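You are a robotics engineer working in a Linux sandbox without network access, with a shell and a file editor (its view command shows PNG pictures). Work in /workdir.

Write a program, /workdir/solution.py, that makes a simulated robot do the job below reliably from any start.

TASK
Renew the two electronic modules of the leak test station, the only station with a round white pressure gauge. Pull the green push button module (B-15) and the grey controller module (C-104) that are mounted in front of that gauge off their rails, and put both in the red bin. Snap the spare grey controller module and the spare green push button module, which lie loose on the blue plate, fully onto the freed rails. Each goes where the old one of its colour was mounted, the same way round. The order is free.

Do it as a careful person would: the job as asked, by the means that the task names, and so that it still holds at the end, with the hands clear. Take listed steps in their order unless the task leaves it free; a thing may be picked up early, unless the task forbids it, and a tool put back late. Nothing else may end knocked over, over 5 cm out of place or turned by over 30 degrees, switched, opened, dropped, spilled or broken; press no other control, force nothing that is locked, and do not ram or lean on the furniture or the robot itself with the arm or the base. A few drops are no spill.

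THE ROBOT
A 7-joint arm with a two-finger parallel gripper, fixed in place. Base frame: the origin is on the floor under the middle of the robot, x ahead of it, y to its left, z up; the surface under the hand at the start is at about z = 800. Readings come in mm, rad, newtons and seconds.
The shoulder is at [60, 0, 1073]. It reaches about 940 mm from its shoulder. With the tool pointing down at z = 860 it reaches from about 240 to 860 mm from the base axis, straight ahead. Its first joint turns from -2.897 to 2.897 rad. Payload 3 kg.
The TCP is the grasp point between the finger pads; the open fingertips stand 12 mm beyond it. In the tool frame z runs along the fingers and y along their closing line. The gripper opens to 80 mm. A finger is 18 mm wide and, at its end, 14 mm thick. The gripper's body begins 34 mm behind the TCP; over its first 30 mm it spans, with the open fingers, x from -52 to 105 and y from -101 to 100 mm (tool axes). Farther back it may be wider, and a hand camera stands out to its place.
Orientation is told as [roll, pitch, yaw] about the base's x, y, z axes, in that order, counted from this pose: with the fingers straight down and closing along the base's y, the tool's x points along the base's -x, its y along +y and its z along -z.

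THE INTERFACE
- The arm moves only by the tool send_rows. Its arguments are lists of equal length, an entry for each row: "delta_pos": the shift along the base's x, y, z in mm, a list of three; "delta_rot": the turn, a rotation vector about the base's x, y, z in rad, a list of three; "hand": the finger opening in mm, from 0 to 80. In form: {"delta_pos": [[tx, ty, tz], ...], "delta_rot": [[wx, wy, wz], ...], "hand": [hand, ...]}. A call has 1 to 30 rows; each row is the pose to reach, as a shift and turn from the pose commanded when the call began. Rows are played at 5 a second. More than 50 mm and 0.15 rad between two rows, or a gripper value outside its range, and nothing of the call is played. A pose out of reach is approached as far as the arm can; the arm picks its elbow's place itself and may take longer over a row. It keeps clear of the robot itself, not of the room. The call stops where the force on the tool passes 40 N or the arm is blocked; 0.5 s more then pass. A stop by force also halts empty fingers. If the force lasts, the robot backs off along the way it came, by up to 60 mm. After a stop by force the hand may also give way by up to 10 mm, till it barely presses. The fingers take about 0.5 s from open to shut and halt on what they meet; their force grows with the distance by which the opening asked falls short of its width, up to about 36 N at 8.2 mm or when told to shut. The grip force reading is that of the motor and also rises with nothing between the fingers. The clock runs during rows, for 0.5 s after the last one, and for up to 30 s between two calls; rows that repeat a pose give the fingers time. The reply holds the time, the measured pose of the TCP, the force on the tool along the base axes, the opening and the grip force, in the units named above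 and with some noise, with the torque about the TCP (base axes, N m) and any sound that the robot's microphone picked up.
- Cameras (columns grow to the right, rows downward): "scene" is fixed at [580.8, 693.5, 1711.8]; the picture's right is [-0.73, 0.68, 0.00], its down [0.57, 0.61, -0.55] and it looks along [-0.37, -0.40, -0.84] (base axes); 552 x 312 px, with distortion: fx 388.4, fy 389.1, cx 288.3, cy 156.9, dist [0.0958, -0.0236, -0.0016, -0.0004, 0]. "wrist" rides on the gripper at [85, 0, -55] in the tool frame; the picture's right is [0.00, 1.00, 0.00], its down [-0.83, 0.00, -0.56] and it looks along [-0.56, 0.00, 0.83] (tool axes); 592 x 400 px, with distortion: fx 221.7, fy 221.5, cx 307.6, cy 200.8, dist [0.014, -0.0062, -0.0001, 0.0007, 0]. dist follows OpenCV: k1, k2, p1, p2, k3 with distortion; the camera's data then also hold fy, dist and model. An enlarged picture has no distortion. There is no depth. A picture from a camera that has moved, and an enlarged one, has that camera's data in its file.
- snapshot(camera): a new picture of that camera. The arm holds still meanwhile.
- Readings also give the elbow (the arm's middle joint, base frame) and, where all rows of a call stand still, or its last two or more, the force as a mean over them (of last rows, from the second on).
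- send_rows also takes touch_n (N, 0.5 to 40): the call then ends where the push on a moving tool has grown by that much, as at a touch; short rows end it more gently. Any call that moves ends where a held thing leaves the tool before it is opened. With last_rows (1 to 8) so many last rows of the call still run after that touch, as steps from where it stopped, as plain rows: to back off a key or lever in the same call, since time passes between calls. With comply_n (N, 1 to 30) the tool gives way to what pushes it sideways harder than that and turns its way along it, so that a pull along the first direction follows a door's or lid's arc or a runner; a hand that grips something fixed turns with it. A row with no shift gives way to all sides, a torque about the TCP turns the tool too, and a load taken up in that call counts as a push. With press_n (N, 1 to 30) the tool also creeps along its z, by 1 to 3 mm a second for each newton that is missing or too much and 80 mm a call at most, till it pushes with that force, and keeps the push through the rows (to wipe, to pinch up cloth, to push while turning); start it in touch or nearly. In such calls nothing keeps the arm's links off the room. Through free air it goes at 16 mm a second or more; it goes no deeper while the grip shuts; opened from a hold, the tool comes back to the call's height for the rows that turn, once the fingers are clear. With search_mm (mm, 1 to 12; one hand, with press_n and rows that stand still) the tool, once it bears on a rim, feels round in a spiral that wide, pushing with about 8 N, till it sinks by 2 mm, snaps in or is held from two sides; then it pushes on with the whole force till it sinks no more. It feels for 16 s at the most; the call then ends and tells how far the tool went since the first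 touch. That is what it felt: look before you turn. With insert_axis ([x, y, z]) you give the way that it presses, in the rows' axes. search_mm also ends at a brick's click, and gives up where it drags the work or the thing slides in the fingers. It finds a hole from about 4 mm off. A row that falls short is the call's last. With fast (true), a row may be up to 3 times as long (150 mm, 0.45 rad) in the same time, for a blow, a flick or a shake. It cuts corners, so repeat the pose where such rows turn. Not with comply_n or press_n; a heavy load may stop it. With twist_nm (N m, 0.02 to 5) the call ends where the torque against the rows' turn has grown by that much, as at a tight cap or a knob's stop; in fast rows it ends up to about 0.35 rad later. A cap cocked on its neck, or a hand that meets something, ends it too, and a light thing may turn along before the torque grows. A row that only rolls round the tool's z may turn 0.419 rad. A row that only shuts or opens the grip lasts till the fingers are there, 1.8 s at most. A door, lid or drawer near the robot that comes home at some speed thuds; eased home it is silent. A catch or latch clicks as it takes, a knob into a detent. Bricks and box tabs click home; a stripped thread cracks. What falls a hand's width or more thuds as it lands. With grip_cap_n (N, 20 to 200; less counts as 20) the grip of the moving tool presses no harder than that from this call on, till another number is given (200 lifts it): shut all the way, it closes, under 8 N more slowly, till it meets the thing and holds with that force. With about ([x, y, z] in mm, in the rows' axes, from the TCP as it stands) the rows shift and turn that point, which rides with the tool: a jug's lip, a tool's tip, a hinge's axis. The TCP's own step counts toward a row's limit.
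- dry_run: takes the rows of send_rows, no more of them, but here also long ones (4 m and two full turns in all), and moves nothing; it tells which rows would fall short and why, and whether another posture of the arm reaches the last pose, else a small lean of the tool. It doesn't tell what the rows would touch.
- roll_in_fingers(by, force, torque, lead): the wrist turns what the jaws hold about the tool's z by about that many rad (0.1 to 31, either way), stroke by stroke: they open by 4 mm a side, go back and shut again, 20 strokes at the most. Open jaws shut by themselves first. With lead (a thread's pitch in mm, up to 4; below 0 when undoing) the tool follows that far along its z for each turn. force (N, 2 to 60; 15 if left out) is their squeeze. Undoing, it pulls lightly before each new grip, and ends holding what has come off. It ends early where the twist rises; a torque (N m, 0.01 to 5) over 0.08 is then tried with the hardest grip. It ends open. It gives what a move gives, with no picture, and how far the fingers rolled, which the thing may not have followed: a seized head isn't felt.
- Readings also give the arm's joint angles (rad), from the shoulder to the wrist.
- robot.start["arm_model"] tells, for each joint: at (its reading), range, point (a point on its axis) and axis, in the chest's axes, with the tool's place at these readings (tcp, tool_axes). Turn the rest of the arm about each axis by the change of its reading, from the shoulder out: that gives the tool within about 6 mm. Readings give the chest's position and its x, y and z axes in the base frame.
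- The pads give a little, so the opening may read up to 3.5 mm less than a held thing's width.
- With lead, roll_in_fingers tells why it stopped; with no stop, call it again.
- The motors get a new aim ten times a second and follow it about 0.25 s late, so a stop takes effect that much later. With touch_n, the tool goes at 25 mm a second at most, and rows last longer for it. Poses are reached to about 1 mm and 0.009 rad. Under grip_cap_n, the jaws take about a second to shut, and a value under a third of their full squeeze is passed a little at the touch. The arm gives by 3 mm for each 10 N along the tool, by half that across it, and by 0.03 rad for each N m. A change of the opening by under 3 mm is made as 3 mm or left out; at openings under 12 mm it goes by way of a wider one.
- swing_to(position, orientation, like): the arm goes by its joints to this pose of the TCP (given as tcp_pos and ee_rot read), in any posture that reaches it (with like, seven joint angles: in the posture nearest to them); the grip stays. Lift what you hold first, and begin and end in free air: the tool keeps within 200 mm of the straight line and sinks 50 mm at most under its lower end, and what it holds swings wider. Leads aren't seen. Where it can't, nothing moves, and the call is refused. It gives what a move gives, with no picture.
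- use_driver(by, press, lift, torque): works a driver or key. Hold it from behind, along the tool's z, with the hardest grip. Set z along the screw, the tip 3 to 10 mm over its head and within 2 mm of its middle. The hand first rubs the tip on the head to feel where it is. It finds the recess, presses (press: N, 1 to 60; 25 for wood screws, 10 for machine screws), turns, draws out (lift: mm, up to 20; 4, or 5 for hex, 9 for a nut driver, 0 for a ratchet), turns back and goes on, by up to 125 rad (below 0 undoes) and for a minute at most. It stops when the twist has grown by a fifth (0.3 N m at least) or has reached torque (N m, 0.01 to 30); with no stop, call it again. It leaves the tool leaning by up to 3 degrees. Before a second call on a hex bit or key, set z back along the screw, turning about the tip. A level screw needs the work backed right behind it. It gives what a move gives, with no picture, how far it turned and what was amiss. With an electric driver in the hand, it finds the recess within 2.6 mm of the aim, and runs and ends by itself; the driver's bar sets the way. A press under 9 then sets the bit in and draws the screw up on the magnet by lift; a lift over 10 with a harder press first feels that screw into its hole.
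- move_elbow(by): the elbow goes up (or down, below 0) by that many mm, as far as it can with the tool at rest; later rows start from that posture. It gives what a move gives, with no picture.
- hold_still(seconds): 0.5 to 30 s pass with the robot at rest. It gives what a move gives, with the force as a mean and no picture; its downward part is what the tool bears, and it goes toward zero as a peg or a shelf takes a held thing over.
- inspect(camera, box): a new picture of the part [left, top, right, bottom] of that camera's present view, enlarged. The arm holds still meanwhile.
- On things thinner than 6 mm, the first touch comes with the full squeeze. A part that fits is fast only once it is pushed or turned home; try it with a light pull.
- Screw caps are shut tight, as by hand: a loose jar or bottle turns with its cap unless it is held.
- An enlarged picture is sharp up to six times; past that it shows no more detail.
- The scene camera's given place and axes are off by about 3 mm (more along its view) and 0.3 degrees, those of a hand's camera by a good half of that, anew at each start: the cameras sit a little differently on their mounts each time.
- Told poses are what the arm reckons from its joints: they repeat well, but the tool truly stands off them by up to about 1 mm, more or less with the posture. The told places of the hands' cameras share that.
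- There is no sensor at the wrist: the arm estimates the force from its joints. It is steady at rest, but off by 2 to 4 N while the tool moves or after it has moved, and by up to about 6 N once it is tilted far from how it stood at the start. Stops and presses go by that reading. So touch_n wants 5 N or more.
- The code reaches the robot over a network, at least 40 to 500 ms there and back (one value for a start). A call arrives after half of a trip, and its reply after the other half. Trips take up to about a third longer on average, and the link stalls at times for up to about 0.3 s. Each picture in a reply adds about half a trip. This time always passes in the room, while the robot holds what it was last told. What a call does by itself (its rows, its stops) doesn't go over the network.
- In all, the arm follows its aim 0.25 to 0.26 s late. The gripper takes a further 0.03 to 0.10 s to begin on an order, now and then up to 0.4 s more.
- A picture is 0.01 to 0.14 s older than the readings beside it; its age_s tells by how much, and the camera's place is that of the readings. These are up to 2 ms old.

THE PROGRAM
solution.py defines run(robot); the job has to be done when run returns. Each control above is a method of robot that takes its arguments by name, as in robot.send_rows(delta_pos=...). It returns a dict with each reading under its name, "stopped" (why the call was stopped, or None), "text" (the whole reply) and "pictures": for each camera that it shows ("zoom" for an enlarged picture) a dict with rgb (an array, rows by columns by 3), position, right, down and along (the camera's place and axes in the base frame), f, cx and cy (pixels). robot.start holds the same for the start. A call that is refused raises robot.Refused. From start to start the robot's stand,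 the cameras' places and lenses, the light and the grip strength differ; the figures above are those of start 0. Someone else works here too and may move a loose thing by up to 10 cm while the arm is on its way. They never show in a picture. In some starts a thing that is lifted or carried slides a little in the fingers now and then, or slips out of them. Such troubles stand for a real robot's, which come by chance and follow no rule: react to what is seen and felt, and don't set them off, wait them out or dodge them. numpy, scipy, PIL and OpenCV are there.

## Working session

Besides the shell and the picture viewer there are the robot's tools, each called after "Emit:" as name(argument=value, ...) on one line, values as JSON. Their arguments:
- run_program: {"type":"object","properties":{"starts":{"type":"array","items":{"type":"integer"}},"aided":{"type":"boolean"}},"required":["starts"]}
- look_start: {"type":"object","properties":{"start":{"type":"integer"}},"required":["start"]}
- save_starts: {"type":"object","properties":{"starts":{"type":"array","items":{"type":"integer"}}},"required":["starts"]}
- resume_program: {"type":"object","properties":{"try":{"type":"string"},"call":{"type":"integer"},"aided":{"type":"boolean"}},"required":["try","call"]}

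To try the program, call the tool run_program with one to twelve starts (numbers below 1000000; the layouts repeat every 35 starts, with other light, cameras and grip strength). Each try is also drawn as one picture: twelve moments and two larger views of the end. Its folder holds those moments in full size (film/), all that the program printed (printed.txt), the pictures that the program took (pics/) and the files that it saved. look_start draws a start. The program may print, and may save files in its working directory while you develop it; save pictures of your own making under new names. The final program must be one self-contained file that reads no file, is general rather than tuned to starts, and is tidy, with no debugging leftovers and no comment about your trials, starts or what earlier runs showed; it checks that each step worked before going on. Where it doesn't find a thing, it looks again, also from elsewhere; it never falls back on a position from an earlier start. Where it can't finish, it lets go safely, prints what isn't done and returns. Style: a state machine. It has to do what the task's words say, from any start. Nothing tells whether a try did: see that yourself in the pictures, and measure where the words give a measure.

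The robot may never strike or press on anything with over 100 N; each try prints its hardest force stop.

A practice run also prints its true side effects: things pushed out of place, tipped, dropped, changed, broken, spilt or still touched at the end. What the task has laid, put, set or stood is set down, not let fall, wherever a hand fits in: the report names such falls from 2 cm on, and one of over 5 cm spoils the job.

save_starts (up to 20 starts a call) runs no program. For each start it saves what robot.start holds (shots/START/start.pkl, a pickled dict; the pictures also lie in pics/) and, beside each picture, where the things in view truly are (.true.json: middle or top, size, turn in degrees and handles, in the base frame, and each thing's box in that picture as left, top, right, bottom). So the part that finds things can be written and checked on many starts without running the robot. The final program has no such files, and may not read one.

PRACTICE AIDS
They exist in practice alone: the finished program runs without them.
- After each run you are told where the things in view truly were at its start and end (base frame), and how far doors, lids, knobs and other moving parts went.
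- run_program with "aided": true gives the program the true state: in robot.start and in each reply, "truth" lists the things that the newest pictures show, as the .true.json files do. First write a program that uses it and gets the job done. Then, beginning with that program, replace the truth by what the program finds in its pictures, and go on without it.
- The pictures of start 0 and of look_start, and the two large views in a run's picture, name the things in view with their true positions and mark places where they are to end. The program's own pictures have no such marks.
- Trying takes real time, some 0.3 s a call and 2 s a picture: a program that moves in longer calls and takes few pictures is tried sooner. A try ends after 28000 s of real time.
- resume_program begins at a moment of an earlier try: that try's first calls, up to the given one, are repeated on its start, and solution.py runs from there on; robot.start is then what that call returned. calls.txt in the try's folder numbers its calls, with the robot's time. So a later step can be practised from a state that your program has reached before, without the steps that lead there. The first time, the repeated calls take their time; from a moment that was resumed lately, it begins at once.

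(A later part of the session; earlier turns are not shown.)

```bash
cd /workdir/dev && cat p1_geometry.py p2_models.py
```

```text
"""Renews the push button module and the controller module of the leak test station.

Things are found by laying simple solid models over the hand camera's pictures.
Lengths are in mm, angles in rad, forces in N.
"""
import itertools
from collections import namedtuple

import cv2
import numpy as np
from scipy.ndimage import gaussian_filter
from scipy.spatial import ConvexHull
from scipy.spatial.transform import Rotation

# ---------------------------------------------------------------- geometry

X, Y, Z = np.eye(3)


def turn(vector):
    return Rotation.from_rotvec(vector).as_matrix()


def rotation_vector(matrix):
    return Rotation.from_matrix(matrix).as_rotvec()


def unit(vector):
    return np.asarray(vector, float) / np.linalg.norm(vector)


def bearing(vector):
    return np.arctan2(vector[1], vector[0])


def level_distance(a, b):
    return np.linalg.norm((a - b)[:2])


class Pose:
    """A rigid placement with rotation R and position p; calling it places points."""

    def __init__(self, R=np.eye(3), p=(0, 0, 0)):
        self.R, self.p = np.array(R, float), np.array(p, float)

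    def __call__(self, points):
        return np.asarray(points, float) @ self.R.T + self.p

    def __matmul__(self, other):
        return Pose(self.R @ other.R, self(other.p))

    @property
    def inv(self):
        return Pose(self.R.T, -self.p @ self.R)

    def shifted(self, shift):
        return Pose(self.R, self.p + shift)

    def turned(self, vector, about):
        R = turn(vector)
        return Pose(R @ self.R, R @ (self.p - about) + about)

    def near(self, other, distance, angle):
        return (np.linalg.norm(self.p - other.p) < distance
                and np.linalg.norm(rotation_vector(self.R @ other.R.T)) < angle)


class Prism:
    """A convex outline drawn out from low to high along one axis."""

    def __init__(self, colour, outline, axis, low, high):
        outline = np.array(outline, float)
        n = len(outline)
        sides = (np.roll(outline, -1, 0) - outline)[:, ::-1] * [1, -1]
        outward = np.sign(np.sum(sides * (outline - outline.mean(0)), 1))
        sides *= (outward / np.linalg.norm(sides, axis=1))[:, None]
        i = np.arange(n)
        j = (i + 1) % n
        self.colour = colour
        self.corners = np.r_[np.insert(outline, axis, low, 1), np.insert(outline, axis, high, 1)]
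        self.normals = np.r_[np.insert(sides, axis, 0, 1), [-np.eye(3)[axis], np.eye(3)[axis]]]
        self.offsets = (self.normals @ self.corners.T).max(1)
        self.edges = self.corners[np.r_[np.c_[i, j], np.c_[i, j] + n, np.c_[j, j + n]]]
        self.flanks = self.normals[np.r_[np.c_[i, [n] * n], np.c_[i, [n + 1] * n], np.c_[i, j]]]


def box(colour, x, y, z):
    return Prism(colour, [(x[0], y[0]), (x[1], y[0]), (x[1], y[1]), (x[0], y[1])], 2, *sorted(z))


def rod(colour, x, y, radius, z):
    angles = np.arange(14) * np.pi / 7
    return Prism(colour, np.c_[x + radius * np.cos(angles), y + radius * np.sin(angles)], 2, *z)


class Shape:
    """A rigid thing made of prisms, with points strung along its edges."""

    def __init__(self, parts, spacing=2.):
        self.parts, self.spacing = parts, spacing
        self.colours = np.array([part.colour for part in parts], float)
        self.corners, self.normals, self.offsets, edges, flanks = (
            np.concatenate([getattr(part, name) for part in parts])
            for name in ('corners', 'normals', 'offsets', 'edges', 'flanks'))
        self.firsts = np.cumsum([0] + [len(part.offsets) for part in parts[:-1]])
        self.middle = (self.corners.min(0) + self.corners.max(0)) / 2
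        self.radius = np.linalg.norm(self.corners - self.middle, axis=1).max()
        spans = edges[:, 1] - edges[:, 0]
        lengths = np.linalg.norm(spans, axis=1)
        counts = np.round(lengths / spacing).astype(int)
        edge = np.repeat(np.arange(len(edges)), counts)
        shares = np.concatenate([(np.arange(count) + .5) / count for count in counts if count])
        self.points = edges[edge, 0] + spans[edge] * shares[:, None]
        self.tangents = spans[edge] / lengths[edge, None]
        self.flanks = flanks[edge]

    def cast(self, origin, rays):
        """Where each ray first hits, in ray lengths (inf for a miss), and which part."""
        slope = np.float32(self.normals @ rays.T)
        slope[np.abs(slope) < 1e-7] = 1e-7
        t = np.float32(self.offsets - self.normals @ origin)[:, None] / slope
        enter = np.maximum.reduceat(np.where(slope < 0, t, -np.inf), self.firsts)
        leave = np.minimum.reduceat(np.where(slope > 0, t, np.inf), self.firsts)
        enter[(enter >= leave) | (enter <= 0)] = np.inf
        return enter.min(0), enter.argmin(0)

    def gap(self, points):
        """The least distance of the points from the shape; negative inside it."""
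        points = points[np.linalg.norm(points - self.middle, axis=1) < self.radius + 30]
        heights = self.normals @ points.T - self.offsets[:, None]
        return np.maximum.reduceat(heights, self.firsts).min(initial=30)

    def bottom(self, pose):
        return pose(self.corners)[:, 2].min()

    def stood(self, R, spot):
        """The pose with rotation R that has the shape's middle over the spot and its bottom on it."""
        pose = Pose(R, spot - R @ self.middle)
        return pose.shifted(Z * (spot[2] - self.bottom(pose)))


def clearance(shape, pose, others):
    """The least distance between a placed shape and some other (shape, pose) pairs."""
    least = np.inf
    for other, place in others:
        relative = place.inv @ pose
        least = min(least, other.gap(relative(shape.points)), shape.gap(relative.inv(other.points)))
    return least


# ---------------------------------------------------------------- models
# A module's axes: z up from its feet, x to its back, y along its rail.

GREEN, BOARD, LIME = (45, 84, 64), (6, 32, 15), (5, 75, 42)
RED, BIN_RED, PLUM = (108, 22, 13), (66, 5, 4), (42, 27, 30)
DARK, GREY, WHITE, BAND = (31, 32, 31), (82, 85, 82), (125, 126, 123), (28, 43, 52)


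def feet(colour, inner, reach):
    """The ribs that clasp the rail."""
    return [box(colour, (-inner - 4.8, -inner), (-reach, reach), (0, 5.7)),
            box(colour, (inner, inner + 4.8), (-reach, -5.3), (0, 5.7)),
            box(colour, (inner, inner + 4.8), (5.3, reach), (0, 5.7))]


BUTTON_MODULE = Shape([
    Prism(GREEN, [(-28, 5.7), (28, 5.7), (35.6, 15.6), (35.6, 30.9), (32.6, 31.6), (-30.4, 31.6),
                  (-35.6, 26.7), (-35.6, 15.6)], 1, -40.1, 40.1),
    *[box(GREEN, (-36.2, 36.2), (side * 40.1, side * 43), (9.8, 32.9)) for side in (-1, 1)],
    box(BOARD, (-28.3, 31.5), (-40.1, 40.1), (31.6, 33)),
    box(DARK, (18.7, 29.6), (-35.8, 35.8), (33, 43.4)),
    box(PLUM, (-15.5, -2.4), (-33.8, -15.2), (33, 45.9)),
    *[box(DARK, (-16.5, -1.3), (y - 7.6, y + 7.6), (33, 38.8)) for y in (0, 22.9)],
    rod(RED, -8.9, 0, 6.7, (38.8, 46.3)),
    rod(LIME, -8.9, 22.9, 6.7, (38.8, 46.3)),
    rod(DARK, 8.5, -20, 4.2, (33, 49.1)),
    rod(RED, 8.5, -31, 3.1, (33, 45)),
    *feet(GREEN, 18.4, 40)])

CONTROLLER = Shape([
    Prism(GREY, [(-32, 5.7), (32, 5.7), (32, 76), (27.3, 81.7), (-23.9, 81.7), (-32, 71.8)], 1, -34.7, 34.7),
    box(BAND, (14.7, 24.7), (-33, 33), (81.7, 81.8)),
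    box(WHITE, (-17.9, -5.6), (5.3, 30.8), (81.7, 81.8)),
    rod(DARK, -3.9, -14.8, 9.4, (81.7, 86.5)),
    box(GREEN, (-37.7, -32), (-32, 32), (21.8, 28.7)),
    *feet(GREY, 18.8, 33)])

BIN_FLOOR = 4
BIN = Shape([
    box(BIN_RED, (-70.5, 70.5), (-113, 113), (0, BIN_FLOOR)),
    *[Prism(BIN_RED, [(side * 68, 0), (side * 70.5, 0), (side * 75, 125), (side * 72.5, 125)], 1, -116, 116)
      for side in (-1, 1)],
    Prism(BIN_RED, [(-110.5, 0), (-113, 0), (-117.5, 125), (-115, 125)], 0, -72.5, 72.5),
    Prism(BIN_RED, [(110.5, 0), (113, 0), (115.5, 65), (113, 65)], 0, -70.5, 70.5),
    *[box(BIN_RED, (side * 62, side * 72.5), (113.5, 117), (65, 125)) for side in (-1, 1)],
    box(BIN_RED, (-69, 69), (-114, -105), (109, 117))], spacing=4)


def fingers(opening):
    parts = []
    for side in (-1, 1):
        pad, plate, back, base, knee, elbow = side * (opening / 2 + np.array([.2, 9, 14.4, 11.7, 15.4, 26]))
        parts += [box(DARK, (-9.3, 9.3), (pad, plate), (-4.8, 10)),
                  box(WHITE, (-9.3, 9.3), (plate, back), (-4.8, 10)),
                  Prism(WHITE, [(plate, -4.8), (back, -4.8), (elbow, -20.5), (knee, -20.5)], 0, -9.3, 9.3),
                  box(WHITE, (-10.3, 10.3), (base, elbow), (-36, -23.5))]
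    return parts


PALM = box(WHITE, (-21, 21), (-101, 101), (-105, -34))
WRIST = [Prism(DARK, [(76, -63), (96, -50), (110, -70), (90, -84)], 1, -18, 18),
         box(DARK, (21, 90), (-8, 8), (-95, -72)),
         box(DARK, (-52, -21), (-20, 20), (-82, -46)),
         box(WHITE, (-50, 50), (-50, 50), (-260, -105))]


def hand(opening):
    return Shape(fingers(opening) + [PALM] + WRIST, spacing=5)
```

```bash
cd /workdir/dev && cat p3_vision.py
```

```text
# ---------------------------------------------------------------- vision

def tone(rgb):
    return np.log(np.float32(rgb) + 12)


class View:
    """A picture without distortion, its camera, and the (shape, pose) pairs that may hide things in it."""

    def __init__(self, picture, shift=(0, 0, 0), blockers=()):
        self.pose = Pose(np.c_[picture['right'], picture['down'], picture['along']], picture['position'])
        self.pose = self.pose.shifted(shift)
        self.blockers = list(blockers)
        self.focus = np.array([picture['f'], picture.get('fy', picture['f'])], float)
        self.centre = np.array([picture['cx'], picture['cy']], float)
        self.rgb = np.ascontiguousarray(picture['rgb'])
        if 'dist' in picture:
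            camera = np.r_[np.c_[np.diag(self.focus), self.centre], [Z]]
            self.rgb = cv2.undistort(self.rgb, camera, np.array(picture['dist'], float))
        self.size = np.array(self.rgb.shape[1::-1])

    def project(self, points):
        local = self.pose.inv(points)
        return local[..., :2] / np.maximum(local[..., 2:], 1) * self.focus + self.centre

    def rays(self, pixels):
        return np.insert((pixels - self.centre) / self.focus, 2, 1, -1) @ self.pose.R.T

    def at_height(self, pixels, z):
        rays = self.rays(pixels)
        return self.pose.p + rays * (z - self.pose.p[2]) / np.minimum(rays[..., 2:], -1e-3)

    def scale(self, points):
        """Millimetres per pixel at these points."""
        return self.pose.inv(points)[..., 2] / self.focus[0]

    def shows(self, points):
        pixels = self.project(points)
        return np.all((pixels > 4) & (pixels < self.size - 5), -1)

    def cast(self, shape, pose, rays):
        return shape.cast(pose.inv(self.pose.p), rays @ pose.R)

    def blocked_at(self, rays):
        return np.min([np.full(len(rays), np.inf)] + [self.cast(*other, rays)[0] for other in self.blockers], 0)


def visible_edges(shape, pose, view):
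    """The edge points in view: their places, their pixels and the edges' normals in the picture."""
    points = pose(shape.points)
    facing = np.einsum('nij,nj->ni', shape.flanks, shape.points - pose.inv(view.pose.p)) < 0
    sharp = np.sum(shape.flanks[:, 0] * shape.flanks[:, 1], 1) < .85
    keep = np.flatnonzero((facing[:, 0] ^ facing[:, 1] | facing[:, 0] & sharp) & view.shows(points))
    rays = points[keep] - view.pose.p
    keep = keep[view.cast(shape, pose, rays)[0] > 1 - .5 / np.linalg.norm(rays, axis=1)]
    pixels = view.project(points[keep])
    along = view.project(points[keep] + .1 * shape.tangents[keep] @ pose.R.T) - pixels
    return points[keep], pixels, along[:, ::-1] * [1, -1] / (np.linalg.norm(along, axis=1)[:, None] + 1e-9)


def match_edges(shape, pose, view, reach):
    """Seeks each model edge across itself; gives its points, their gradients, offsets in mm and weights."""
    points, pixels, normals = visible_edges(shape, pose, view)
    free = view.blocked_at(points - view.pose.p) > 1
    points, pixels, normals = points[free], pixels[free], normals[free]
    if len(points) < 10:
        return np.zeros((0, 3)), np.zeros((0, 3)), np.zeros(0), np.zeros(0)
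    scale = view.scale(points)
    across = .6 * normals / scale[:, None]
    (before, first), (after, second) = (view.cast(shape, pose, view.rays(pixels + side * across))
                                        for side in (-1, 1))
    expected = (tone(shape.colours[second]) - tone(shape.colours[first])) * np.isfinite(before + after)[:, None]
    contrast = np.linalg.norm(expected, axis=1)[:, None]

    pitch = max(reach / 8 / np.median(scale), .5)
    steps = np.arange(-13, 14) * pitch
    image = cv2.GaussianBlur(tone(view.rgb), (0, 0), max(.9 * pitch, .6))
    lines = pixels[:, None] + steps[:, None] * normals[:, None]
    profile = np.mean([cv2.remap(image, np.float32(lines + side * across[:, None, ::-1] * [1, -1]), None,
                                 cv2.INTER_LINEAR, borderMode=cv2.BORDER_REPLICATE) for side in (-1, 0, 1)], 0)
    change = profile[:, 2:] - profile[:, :-2]
    strength = np.where(contrast > .6, np.einsum('nkc,nc->nk', change, expected / (contrast + 1e-9)).clip(0),
                        np.linalg.norm(change, axis=2))
    left, middle, right, steps = strength[:, :-2], strength[:, 1:-1], strength[:, 2:], steps[2:-2]
    merit = (middle >= left) * (middle > right) * np.sqrt(middle) * np.exp(-(steps / (8 * pitch)) ** 2)
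    best = merit.argmax(1)
    a, b, c = (values[np.arange(len(best)), best] for values in (left, middle, right))
    offsets = (steps[best] + pitch * np.clip(.5 * (a - c) / (a - 2 * b + c - 1e-9), -.5, .5)) * scale
    weights = np.clip((b - .03) / .1, 0, 1) * (merit.max(1) > 0)
    local = view.pose.inv(points)
    gradients = np.c_[normals, -np.sum(normals * local[:, :2], 1) / local[:, 2]] @ view.pose.R.T
    return points, gradients, offsets, weights


ANY_WAY = np.eye(6)     # rows of shift and turn that a fit may combine
SHIFTING, STANDING = ANY_WAY[:3], ANY_WAY[[0, 1, 2, 5]]
SEEN, SURE = .52, .72     # shares of matched edges


def fit(shape, pose, views, reaches=(4, 2.5, 1.5, 1, 1), freedom=ANY_WAY):
    """Moves the model's edges onto the pictures' edges; gives the pose and the share of edges matched."""
    for reach in reaches:
        about = pose(shape.middle)
        points, gradients, offsets, weights = map(
            np.concatenate, zip(*(match_edges(shape, pose, view, reach) for view in views)))
        if len(points) < 30:
            return pose, 0.
        J = np.c_[gradients, np.cross(points - about, gradients) / shape.radius] @ freedom.T @ freedom
        misses = offsets
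        for width in (1, .7, .5, .35, .3, .3):
            trust = weights / (1 + (misses / (width * reach)) ** 2) ** 2
            step = np.linalg.solve(J.T @ (J * trust[:, None]) + .5 * np.eye(6), J.T @ (offsets * trust))
            misses = offsets - J @ step
        pose = pose.turned(step[3:] / shape.radius, about).shifted(step[:3])
    return pose, np.mean(weights * np.exp(-.5 * (misses / (.4 * reach)) ** 2))


TILE = 100


def likelihood(image, colour):
    """How likely a surface of this colour gives each pixel's tone, in any shade and with any sheen."""
    total = weights = 0
    for shade, (sheen, share) in itertools.product(np.linspace(-1, 1, 11), ((0, 6), (12, 2), (30, 1), (55, 1))):
        weight = share * np.exp(-.5 * (shade / .45) ** 2)
        miss = image - tone(np.multiply(colour, np.exp(shade)) + sheen)
        total, weights = total + weight * np.exp(-.5 * np.sum(miss ** 2, 2) / .13 ** 2), weights + weight
    return total / weights / (2.5 * .13) ** 3


class Evidence:
    """Coarse maps of a view that tell how well a shape's colours and edges suit each place."""
    MARGIN = 64

    def __init__(self, shape, view, scale):
        self.shape, self.view = Shape(shape.parts, 2 * shape.spacing), view
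        size = np.round(view.size / max(min(shape.radius / 22, 5) / scale, 1)).astype(int)
        self.cell = view.size / size
        self.area = self.cell.prod() * scale ** 2
        image = tone(cv2.resize(view.rgb, size, interpolation=cv2.INTER_AREA))
        bins = np.int32((image - tone(0)) / .2)
        counts = np.zeros((16, 16, 16))
        np.add.at(counts, tuple(bins.T), 1 / (size.prod() * .2 ** 3))
        common = gaussian_filter(counts, .6)[tuple(bins.T)].T + .02
        suits = {colour: np.log(.2 + .8 * likelihood(image, colour) / common).clip(max=2)
                 for colour in {part.colour for part in shape.parts}}
        maps = [suits[part.colour] for part in shape.parts]
        gy, gx = np.gradient(image, axis=(0, 1))
        energy = np.sum(gx * gx + gy * gy, 2) + .08 ** 2
        maps += [gaussian_filter(np.sum(term, 2) / energy, .6) for term in (gx * gx - gy * gy, 2 * gx * gy)]
        rays = view.rays(self.pixels(self.grid((0, 0), size)))
        free = np.isinf(view.blocked_at(rays)).reshape(size).T
        self.maps = np.pad(np.float32(maps) * free, [(0, 0)] + [(self.MARGIN, self.MARGIN)] * 2)

    @staticmethod
    def grid(low, high):
        return np.mgrid[low[0]:high[0], low[1]:high[1]].reshape(2, -1).T

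    def pixels(self, cells):
        return (cells + .5) * self.cell - .5

    def cells(self, pixels):
        return np.int32(np.floor((pixels + .5) / self.cell))

    def slide(self, pose, span):
        """Slides the shape level by up to span mm to where it suits best; gives the score and the pose."""
        shape, view, middle = self.shape, self.view, pose(self.shape.middle)
        reach = min(int(span / self.cell[0] / view.scale(middle)), self.MARGIN // 2 - 1)
        outline = self.cells(view.project(pose(shape.corners)).clip(-reach * self.cell, view.size + reach * self.cell))
        cells = self.grid(outline.min(0), outline.max(0))
        depth, parts = view.cast(shape, pose, view.rays(self.pixels(cells)))
        cells, parts = cells[np.isfinite(depth)], parts[np.isfinite(depth)]
        _, pixels, normals = visible_edges(shape, pose, view)
        edges = self.cells(pixels)
        windows = np.lib.stride_tricks.sliding_window_view(self.maps, (2 * reach + 1,) * 2, (1, 2))
        (u, v), (eu, ev) = cells.T + self.MARGIN - reach, edges.T + self.MARGIN - reach
        nx, ny = np.float32(normals.T)
        colour = windows[parts, v, u].sum(0) * self.area
        lines = (np.tensordot(nx * nx - ny * ny, windows[-2, ev, eu], 1)
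                 + np.tensordot(2 * nx * ny, windows[-1, ev, eu], 1)) * shape.spacing
        scores = colour / 12 + lines
        shift = np.array(np.unravel_index(scores.argmax(), scores.shape))[::-1] - reach
        return scores.max(), pose.shifted(view.at_height(view.project(middle) + shift * self.cell, middle[2]) - middle)

    def climb(self, pose, axes):
        """Improves a pose by small turns about the given axes and steps along the line of sight."""
        score, pose = self.slide(pose, 30)
        for size in (1, 1, .5):
            for axis in [None, *axes]:
                middle = pose(self.shape.middle)
                trials = [pose.shifted(.04 * step * (self.view.pose.p - middle)) if axis is None
                          else pose.turned(.16 * step * axis, middle) for step in (-size, size)]
                score, pose = max([(score, pose)] + [self.slide(trial, 15) for trial in trials],
                                  key=lambda trial: trial[0])
        return score, pose


def distinct(shape, trials, most):
    """The best of some (score, pose) pairs, without near repeats."""
    kept = []
    for score, pose in sorted(trials, key=lambda trial: -trial[0]):
        if len(kept) < most and not any(np.linalg.norm(pose(shape.middle) - other(shape.middle)) < 45
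                                        and pose.near(other, np.inf, .4) for _, other in kept):
            kept.append((score, pose))
    return kept


def search(shape, view, spots, rotations, upright):
    """The likeliest poses of a shape that rests within half a tile of one of the spots, best first."""
    spots = [spot for spot in spots if view.shows(spot + Z * shape.middle[2])]
    if not spots:
        return []
    evidence = Evidence(shape, view, np.median(view.scale(spots)))
    trials = [evidence.slide(shape.stood(R, spot), .55 * TILE) for spot in spots for R in rotations]
    trials = [evidence.climb(pose, [Z] if upright else [Z, X, Y])
              for _, pose in distinct(shape, trials, 12 if upright else 40)]
    return [pose for _, pose in distinct(shape, trials, 20)]


DIAL_WIDTH = 39.5
Dial = namedtuple('Dial', 'merit place marked')


def dials(view):
    """Round white patches with a darker hub, best first, placed by their size as if they were the gauge."""
    pale = view.rgb.min(2)
    cells = np.dstack(np.meshgrid(*[np.linspace(-1.4, 1.4, 57)] * 2))
    ring = np.linalg.norm(cells, axis=2)
    found = []
    for level in range(50, 230, 10):
        for contour in cv2.findContours(np.uint8(pale > level), cv2.RETR_LIST, cv2.CHAIN_APPROX_NONE)[0]:
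            if len(contour) < 24:
                continue
            centre, axes, angle = cv2.fitEllipse(contour)
            if not min(axes) > max(8, .5 * max(axes)):
                continue
            stretch = turn(Z * np.radians(angle))[:2, :2] * axes / 2
            rough = np.std(np.linalg.norm((contour[:, 0] - centre) @ np.linalg.inv(stretch).T, axis=1))
            if rough > .07:
                continue
            disc = cv2.remap(pale, np.float32(cells @ stretch.T + centre), None, cv2.INTER_LINEAR)
            disc = disc / max(np.percentile(disc[ring < .85], 75), 1)
            rim, hub = np.median(disc[(ring > 1.15) & (ring < 1.4)]), disc[ring < .2].min()
            rays = view.rays(contour[::1 + len(contour) // 80, 0])
            rays /= np.linalg.norm(rays, axis=1)[:, None]
            distance = DIAL_WIDTH / (np.arccos((rays @ rays.T).min()) + .5 / view.focus[0])
            if rim < .7 and hub < .9 and 200 < distance < 1000:
                marks = cv2.connectedComponents(np.uint8((disc < .8) & (ring < .8)))[0] - 1
                found.append(Dial(2 - rim - hub - 10 * rough, view.pose.p + distance * unit(view.rays(np.array(centre))),
                                  marks >= 4 and hub < .7 and np.median(disc[ring < .8]) > .85))
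    distinct = []
    for dial in sorted(found, key=lambda dial: -dial.merit):
        if all(np.linalg.norm(view.project(dial.place) - view.project(other.place)) > 10 for other in distinct):
            distinct.append(dial)
    return distinct


def plate_points(view, z):
    """Points of the largest blue area in the view, taken to lie at height z."""
    red, green, blue = np.moveaxis(tone(cv2.blur(view.rgb, (3, 3))), 2, 0)
    mask = cv2.morphologyEx(np.uint8((blue - red > .8) & (blue - green > .25)), cv2.MORPH_OPEN, np.ones((5, 5)))
    count, labels, stats, _ = cv2.connectedComponentsWithStats(mask)
    if count < 2:
        return np.zeros((0, 3))
    return view.at_height(np.argwhere(labels == 1 + stats[1:, cv2.CC_STAT_AREA].argmax())[:, ::-1], z)
```

```bash
cd /workdir/dev && cat p4_arm.py p5_plan.py
```

```text
# ---------------------------------------------------------------- arm

DOWN = np.diag([-1., 1., -1.])      # the tool's axes with the fingers down and the camera facing along x
OPEN = 80.
TOUCH = 7
WRIST_MIDDLE, WRIST_RANGE = .78, 2.7


class Dropped(Exception):
    """The held module has left the fingers."""


class Retry(Exception):
    """A step did not work out; its state starts again."""


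def facing(yaw, lean=(0, 0, 0)):
    return turn(Z * yaw) @ turn(lean) @ DOWN


def wrist_angles(pose):
    """The hand's yaw, wound the way that the last joint allows, and its lean."""
    _, _, z, w = Rotation.from_matrix(pose.R @ DOWN).as_quat()
    middle = bearing(pose.p) + WRIST_MIDDLE
    yaw = middle + (2 * np.arctan2(z, w) - middle + np.pi) % (2 * np.pi) - np.pi
    return yaw, rotation_vector(turn(-Z * yaw) @ pose.R @ DOWN)


def wrist_allows(pose):
    return abs(wrist_angles(pose)[0] - bearing(pose.p) - WRIST_MIDDLE) < WRIST_RANGE


def backed(tool, distance):
    return tool.shifted(-distance * tool.R[:, 2])


def path(waypoints, step):
    """Poses along straight lines through the waypoints, at most step mm apart."""
    poses = []
    for a, b in zip(waypoints, waypoints[1:]):
        (yaw_a, lean_a), (yaw_b, lean_b) = wrist_angles(a), wrist_angles(b)
        angle = abs(yaw_b - yaw_a) + np.linalg.norm(lean_b - lean_a)
        count = int(np.ceil(max(np.linalg.norm(b.p - a.p) / step, angle / .12)))
        poses += [Pose(facing(yaw_a + share * (yaw_b - yaw_a), lean_a + share * (lean_b - lean_a)),
                       a.p + share * (b.p - a.p)) for share in np.linspace(0, 1, count + 1)[1:]]
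    return poses


class Arm:
    """The robot's moves and pictures, and what its fingers hold."""

    def __init__(self, robot):
        self.robot, self.reply = robot, robot.start
        self.opening = OPEN
        self.load = self.in_hand = self.load_width = None
        self.camera = View(robot.start['pictures']['wrist'])
        self.camera.pose = self.pose.inv @ self.camera.pose
        self.camera_shift = np.zeros(3)

    @property
    def pose(self):
        return Pose(Rotation.from_euler('xyz', self.reply['ee_rot']).as_matrix() @ DOWN, self.reply['tcp_pos'])

    @property
    def width(self):
        return self.reply['gripper_width']

    @property
    def load_pose(self):
        return self.pose @ self.in_hand

    def rows(self, poses):
        start = self.pose
        return dict(delta_pos=[(pose.p - start.p).tolist() for pose in poses],
                    delta_rot=[rotation_vector(pose.R @ start.R.T).tolist() for pose in poses],
                    hand=[float(self.opening)] * len(poses))

    def send(self, poses, **guards):
        """Plays one call; tells whether it was stopped."""
        self.reply = self.robot.send_rows(**self.rows(poses), **guards)
        stopped = self.reply['stopped'] or ''
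        if self.load and ('left the tool' in stopped or self.width < self.load_width - 4):
            raise Dropped
        return bool(stopped)

    def move(self, *goals, step=42, touch=None):
        """Goes through the goals; with touch, tells whether it met something that pushed back that hard."""
        poses = path([self.pose, *goals], step) + [goals[-1]]
        length = 30 if touch else 18
        for first in range(0, len(poses), length):
            if self.send(poses[first:first + length], **({'touch_n': touch} if touch else {})):
                if not touch:
                    raise Retry(self.reply['stopped'])
                return True
        if not touch and not self.pose.near(goals[-1], 15, .1):
            raise Retry('the hand fell short of its goal')
        return False

    def settle(self, goal):
        """Goes to a goal in free air as exactly as the arm can."""
        for _ in range(3):
            self.move(goal, step=15)
            if self.pose.near(goal, .25, .003):
                break

    def travel(self, goal, floor):
        """Goes up, across and down to the goal, crossing with the hand and its load above the floor."""
        def lowest(tool):
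            return min(hand(self.opening).bottom(tool), self.load.bottom(tool @ self.in_hand) if self.load else np.inf)

        if self.pose.near(goal, 15, .15):
            self.move(goal)
            return
        height = max(end.p[2] + max(0, floor - lowest(end)) for end in (self.pose, goal))
        self.move(*[end.shifted(Z * (height - end.p[2])) for end in (self.pose, goal)], goal)

    def can_reach(self, *goals):
        poses = path([self.pose, *goals], 60)
        reply = self.robot.dry_run(**self.rows(poses[::-1 - len(poses) // 30][::-1]))
        return 'would fall short' not in reply

    def set_fingers(self, opening):
        self.opening = opening
        self.send([self.pose] * 4)

    def grip(self, shape, pose, width):
        """Closes on a shape of that width; tells whether it is held."""
        self.set_fingers(width - 11)
        if abs(self.width - width) > 4:
            return False
        self.load, self.in_hand, self.load_width = shape, self.pose.inv @ pose, self.width
        return True

    def release(self, opening=OPEN):
        self.load = None
        self.set_fingers(opening)

    def look(self, target=None, half=None, others=()):
        """A view from the hand camera, enlarged to half mm round the target if there is one."""
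        tool, camera = self.pose, self.camera
        if target is None:
            picture = self.robot.snapshot(camera='wrist')['pictures']['wrist']
        else:
            local = tool.inv(target)
            size = camera.size * np.clip(2 * half / abs(camera.scale(local)) / camera.size[1], 1 / 6, 1)
            low = np.clip(camera.project(local) - size / 2, 0, camera.size - size)
            picture = self.robot.inspect(camera='wrist', box=np.int32(np.r_[low, low + size]).tolist())
            picture = picture['pictures']['zoom']
        blockers = [(Shape(fingers(self.width) + [PALM], 50), tool), *others]
        return View(picture, tool.R @ self.camera_shift, blockers + ([(self.load, self.load_pose)] if self.load else []))

    def calibrate(self):
        """Finds from the fingers in its pictures how far the camera sits off its given place."""
        views = [self.camera, self.look()]
        for view in views:
            view.pose, view.blockers = self.camera.pose, [(Shape([PALM], 50), Pose())]
        shape = Shape(fingers(self.width), 1)
        pose, quality = max((fit(shape, Pose(p=shift), views, (2.5, 1.5, 1, 1), SHIFTING)
                             for shift in itertools.product((-2, 2), (0,), (-2, 2))), key=lambda trial: trial[1])
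        if quality > .3 and np.linalg.norm(pose.p) < 7:
            self.camera_shift = -pose.p

    def see_load(self, may_swing=True):
        """Measures how the load sits between the pads; tells whether that could be seen."""
        tool, pose = self.pose, self.load_pose
        view = self.look(pose(self.load.middle), 65)
        view.blockers.pop()
        x, y, z = tool.R.T
        freedom = np.array([[*x, 0, 0, 0], [*z, 0, 0, 0], [0, 0, 0, *y]][:2 + may_swing])
        starts = [(0, 0, 0)] + list(itertools.product((-5, 0, 5), (-4, 0, 5, 10), (-.12, 0, .12) if may_swing else (0,)))
        trials = []
        for along, down, swing in starts:
            start = pose.turned(swing * y, tool.p).shifted(along * x + down * z)
            trials.append(fit(self.load, start, [view], (3, 2, 1.3, 1, 1), freedom))
            if trials[0][1] > SURE:
                break
        pose, quality = max(trials, key=lambda trial: trial[1])
        if quality > SEEN:
            self.in_hand = tool.inv @ pose
        return quality > SEEN


# ---------------------------------------------------------------- planning

ACROSS = facing(np.pi / 2)      # the tool's axes on an upright module that is held by its front and back
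PAD = 3                         # from the TCP on to the middle of the pads
RESTS = [turn(np.pi / 2 * axis) for axis in (0 * X, X, -X, Y, -Y, 2 * X)]
BODY = Shape([PALM] + WRIST + [box(WHITE, (-105, 105), (-105, 105), (-300, -185))], 6)
Pinch = namedtuple('Pinch', 'axis width spots')
Grasp = namedtuple('Grasp', 'cost tool in_hand width')      # tool: in the module's axes


def yawed(rotations, count):
    return [turn(Z * 2 * np.pi * k / count) @ R for R in rotations for k in range(count)]


def tilt(R):
    """How far a thing with these axes is from standing upright."""
    return np.arccos(np.clip(R[2, 2], -1, 1))


def lean_of(R):
    return np.pi - tilt(R)


def opening_for(width):
    return min(OPEN, width + 20)


class Module:
    """One kind of module: how it can be held, and where its mount, the old one and the spare are."""

    def __init__(self, name, shape, hold, pinches):
        self.name, self.shape, self.pinches = name, shape, pinches
        self.mounting_grasp = Grasp(-1, Pose(ACROSS, hold), Pose(ACROSS, hold).inv, pinches[0].width)
        self.mount = self.old = self.spare = None
        self.binned = self.seated = False

    def grasps(self, pose):
        """The ways of taking the module from above as it lies, plainest first."""
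        found = [self.mounting_grasp] if tilt(pose.R) < .45 else []
        down = -pose.R[2]
        for pinch in self.pinches:
            if abs(down[pinch.axis]) > .65:
                continue
            for spot, side, lean in itertools.product(pinch.spots, (1, -1), np.linspace(-.96, .96, 13)):
                y = side * np.eye(3)[pinch.axis]
                z = turn(lean * y) @ unit(down - y * (down @ y))
                square = Pose(np.c_[np.cross(y, z), y, z], spot - PAD * z)
                cost = abs(lean) + level_distance(pose(spot), pose(self.shape.middle)) / 50 + (pinch.width < 50)
                found += [Grasp(cost + 4 * abs(roll), square.turned(roll * square.R[:, 0], spot), square.inv, pinch.width)
                          for roll in (0, -.17, .17)]
        return sorted(found, key=lambda grasp: grasp.cost)

    def suits(self, grasp):
        """Whether nothing but the pads touches the module in this grasp."""
        held = [(self.shape, grasp.in_hand)]
        return (clearance(BODY, Pose(), held) > 4
                and clearance(Shape(fingers(grasp.width + 3), 4), Pose(), held) > 0)


def modules():
    return [Module('push button module', BUTTON_MODULE, (0, -9, 27),
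                   [Pinch(0, 71, [(0, y, 23) for y in (-26, -13, 0, 13, 26)]),
                    Pinch(1, 71.5, [(24, 0, 45)]),
                    Pinch(2, 43.5, [(24, 20, 21.7)]),
                    Pinch(2, 30, [(-29, 0, 18)])]),
            Module('controller module', CONTROLLER, (0, 0, 66),
                   [Pinch(0, 64, [(0, y, z) for y in (-19, 0, 19) for z in (45, 63)]),
                    Pinch(1, 69.5, [(x, 0, z) for x in (-16, 0, 16) for z in (21, 42, 63)])])]


def hand_fits(tool, width, obstacles):
    """Whether the open hand can come to this pose along its fingers."""
    tips = Shape(fingers(opening_for(width)), 4)
    return wrist_allows(tool) and all(clearance(shape, backed(tool, back), obstacles) > 4
                                      for back in (0, 30, 70) for shape in (tips, BODY))


def release_poses(shape, in_hand, width, contents):
    """Tool poses, in the bin's axes, from which the load can be let go in it: low and level ones first.

    Places near the low front come first as well, which leaves room for the next thing behind.
    """
    walls = Shape(BIN.parts[1:], 4)
    obstacles = [(walls, Pose()), *contents]
    tips = Shape(fingers(opening_for(width)), 4)
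    choices = []
    for yaw, pitch, roll in itertools.product((0, np.pi), np.arange(6) * .11, np.arange(-3, 4) * .11):
        R = facing(yaw, (roll, pitch, 0))
        tipped = min(tilt(R @ in_hand.R @ rest.T) for rest in RESTS)
        choices += [(tipped + .2 * lean_of(R) + yaw / 100 + lift / 25 + abs(x) / 400 - y / 300,
                     R @ in_hand.R, np.array([x, y, BIN_FLOOR + lift]))
                    for x in np.arange(-18, 19, 9) for y in np.arange(-64, 65, 8) for lift in (0, 10, 20, 35)]
    for _, R, spot in sorted(choices, key=lambda choice: choice[0]):
        pose = shape.stood(R, spot)
        tool = pose @ in_hand.inv
        if all(clearance(part, place.shifted(Z * rise), obstacles) > 4.5
               for rise in (0, 30, 60, 90) for part, place in ((BODY, tool), (tips, tool), (shape, pose))):
            yield tool


def regrasps(module, grasps, spots, obstacles):
    """(grasp, pose) pairs that lay the spare down nearer to upright and to its mount's heading, best first."""
    choices = []
    for R in [module.mount.R @ R for R in yawed(RESTS, 4)]:
        unready = 4 * (1 - R[2, 2]) + 1.5 * abs(R[2, 0]) + .3 * (1 - R[:, 0] @ module.mount.R[:, 0])
        for grasp in grasps:
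            axes = R @ grasp.in_hand.R.T
            if lean_of(axes) < 1 and abs(axes[2, 1]) < .2:
                choices += [(unready + .5 * max(grasp.cost, 0) + .5 * lean_of(axes) ** 2 + .1 * rank, grasp, R, spot)
                            for rank, spot in enumerate(spots)]
    for _, grasp, R, spot in sorted(choices, key=lambda choice: choice[0]):
        pose = module.shape.stood(R, spot)
        if hand_fits(pose @ grasp.in_hand.inv, grasp.width, obstacles):
            yield grasp, pose
```

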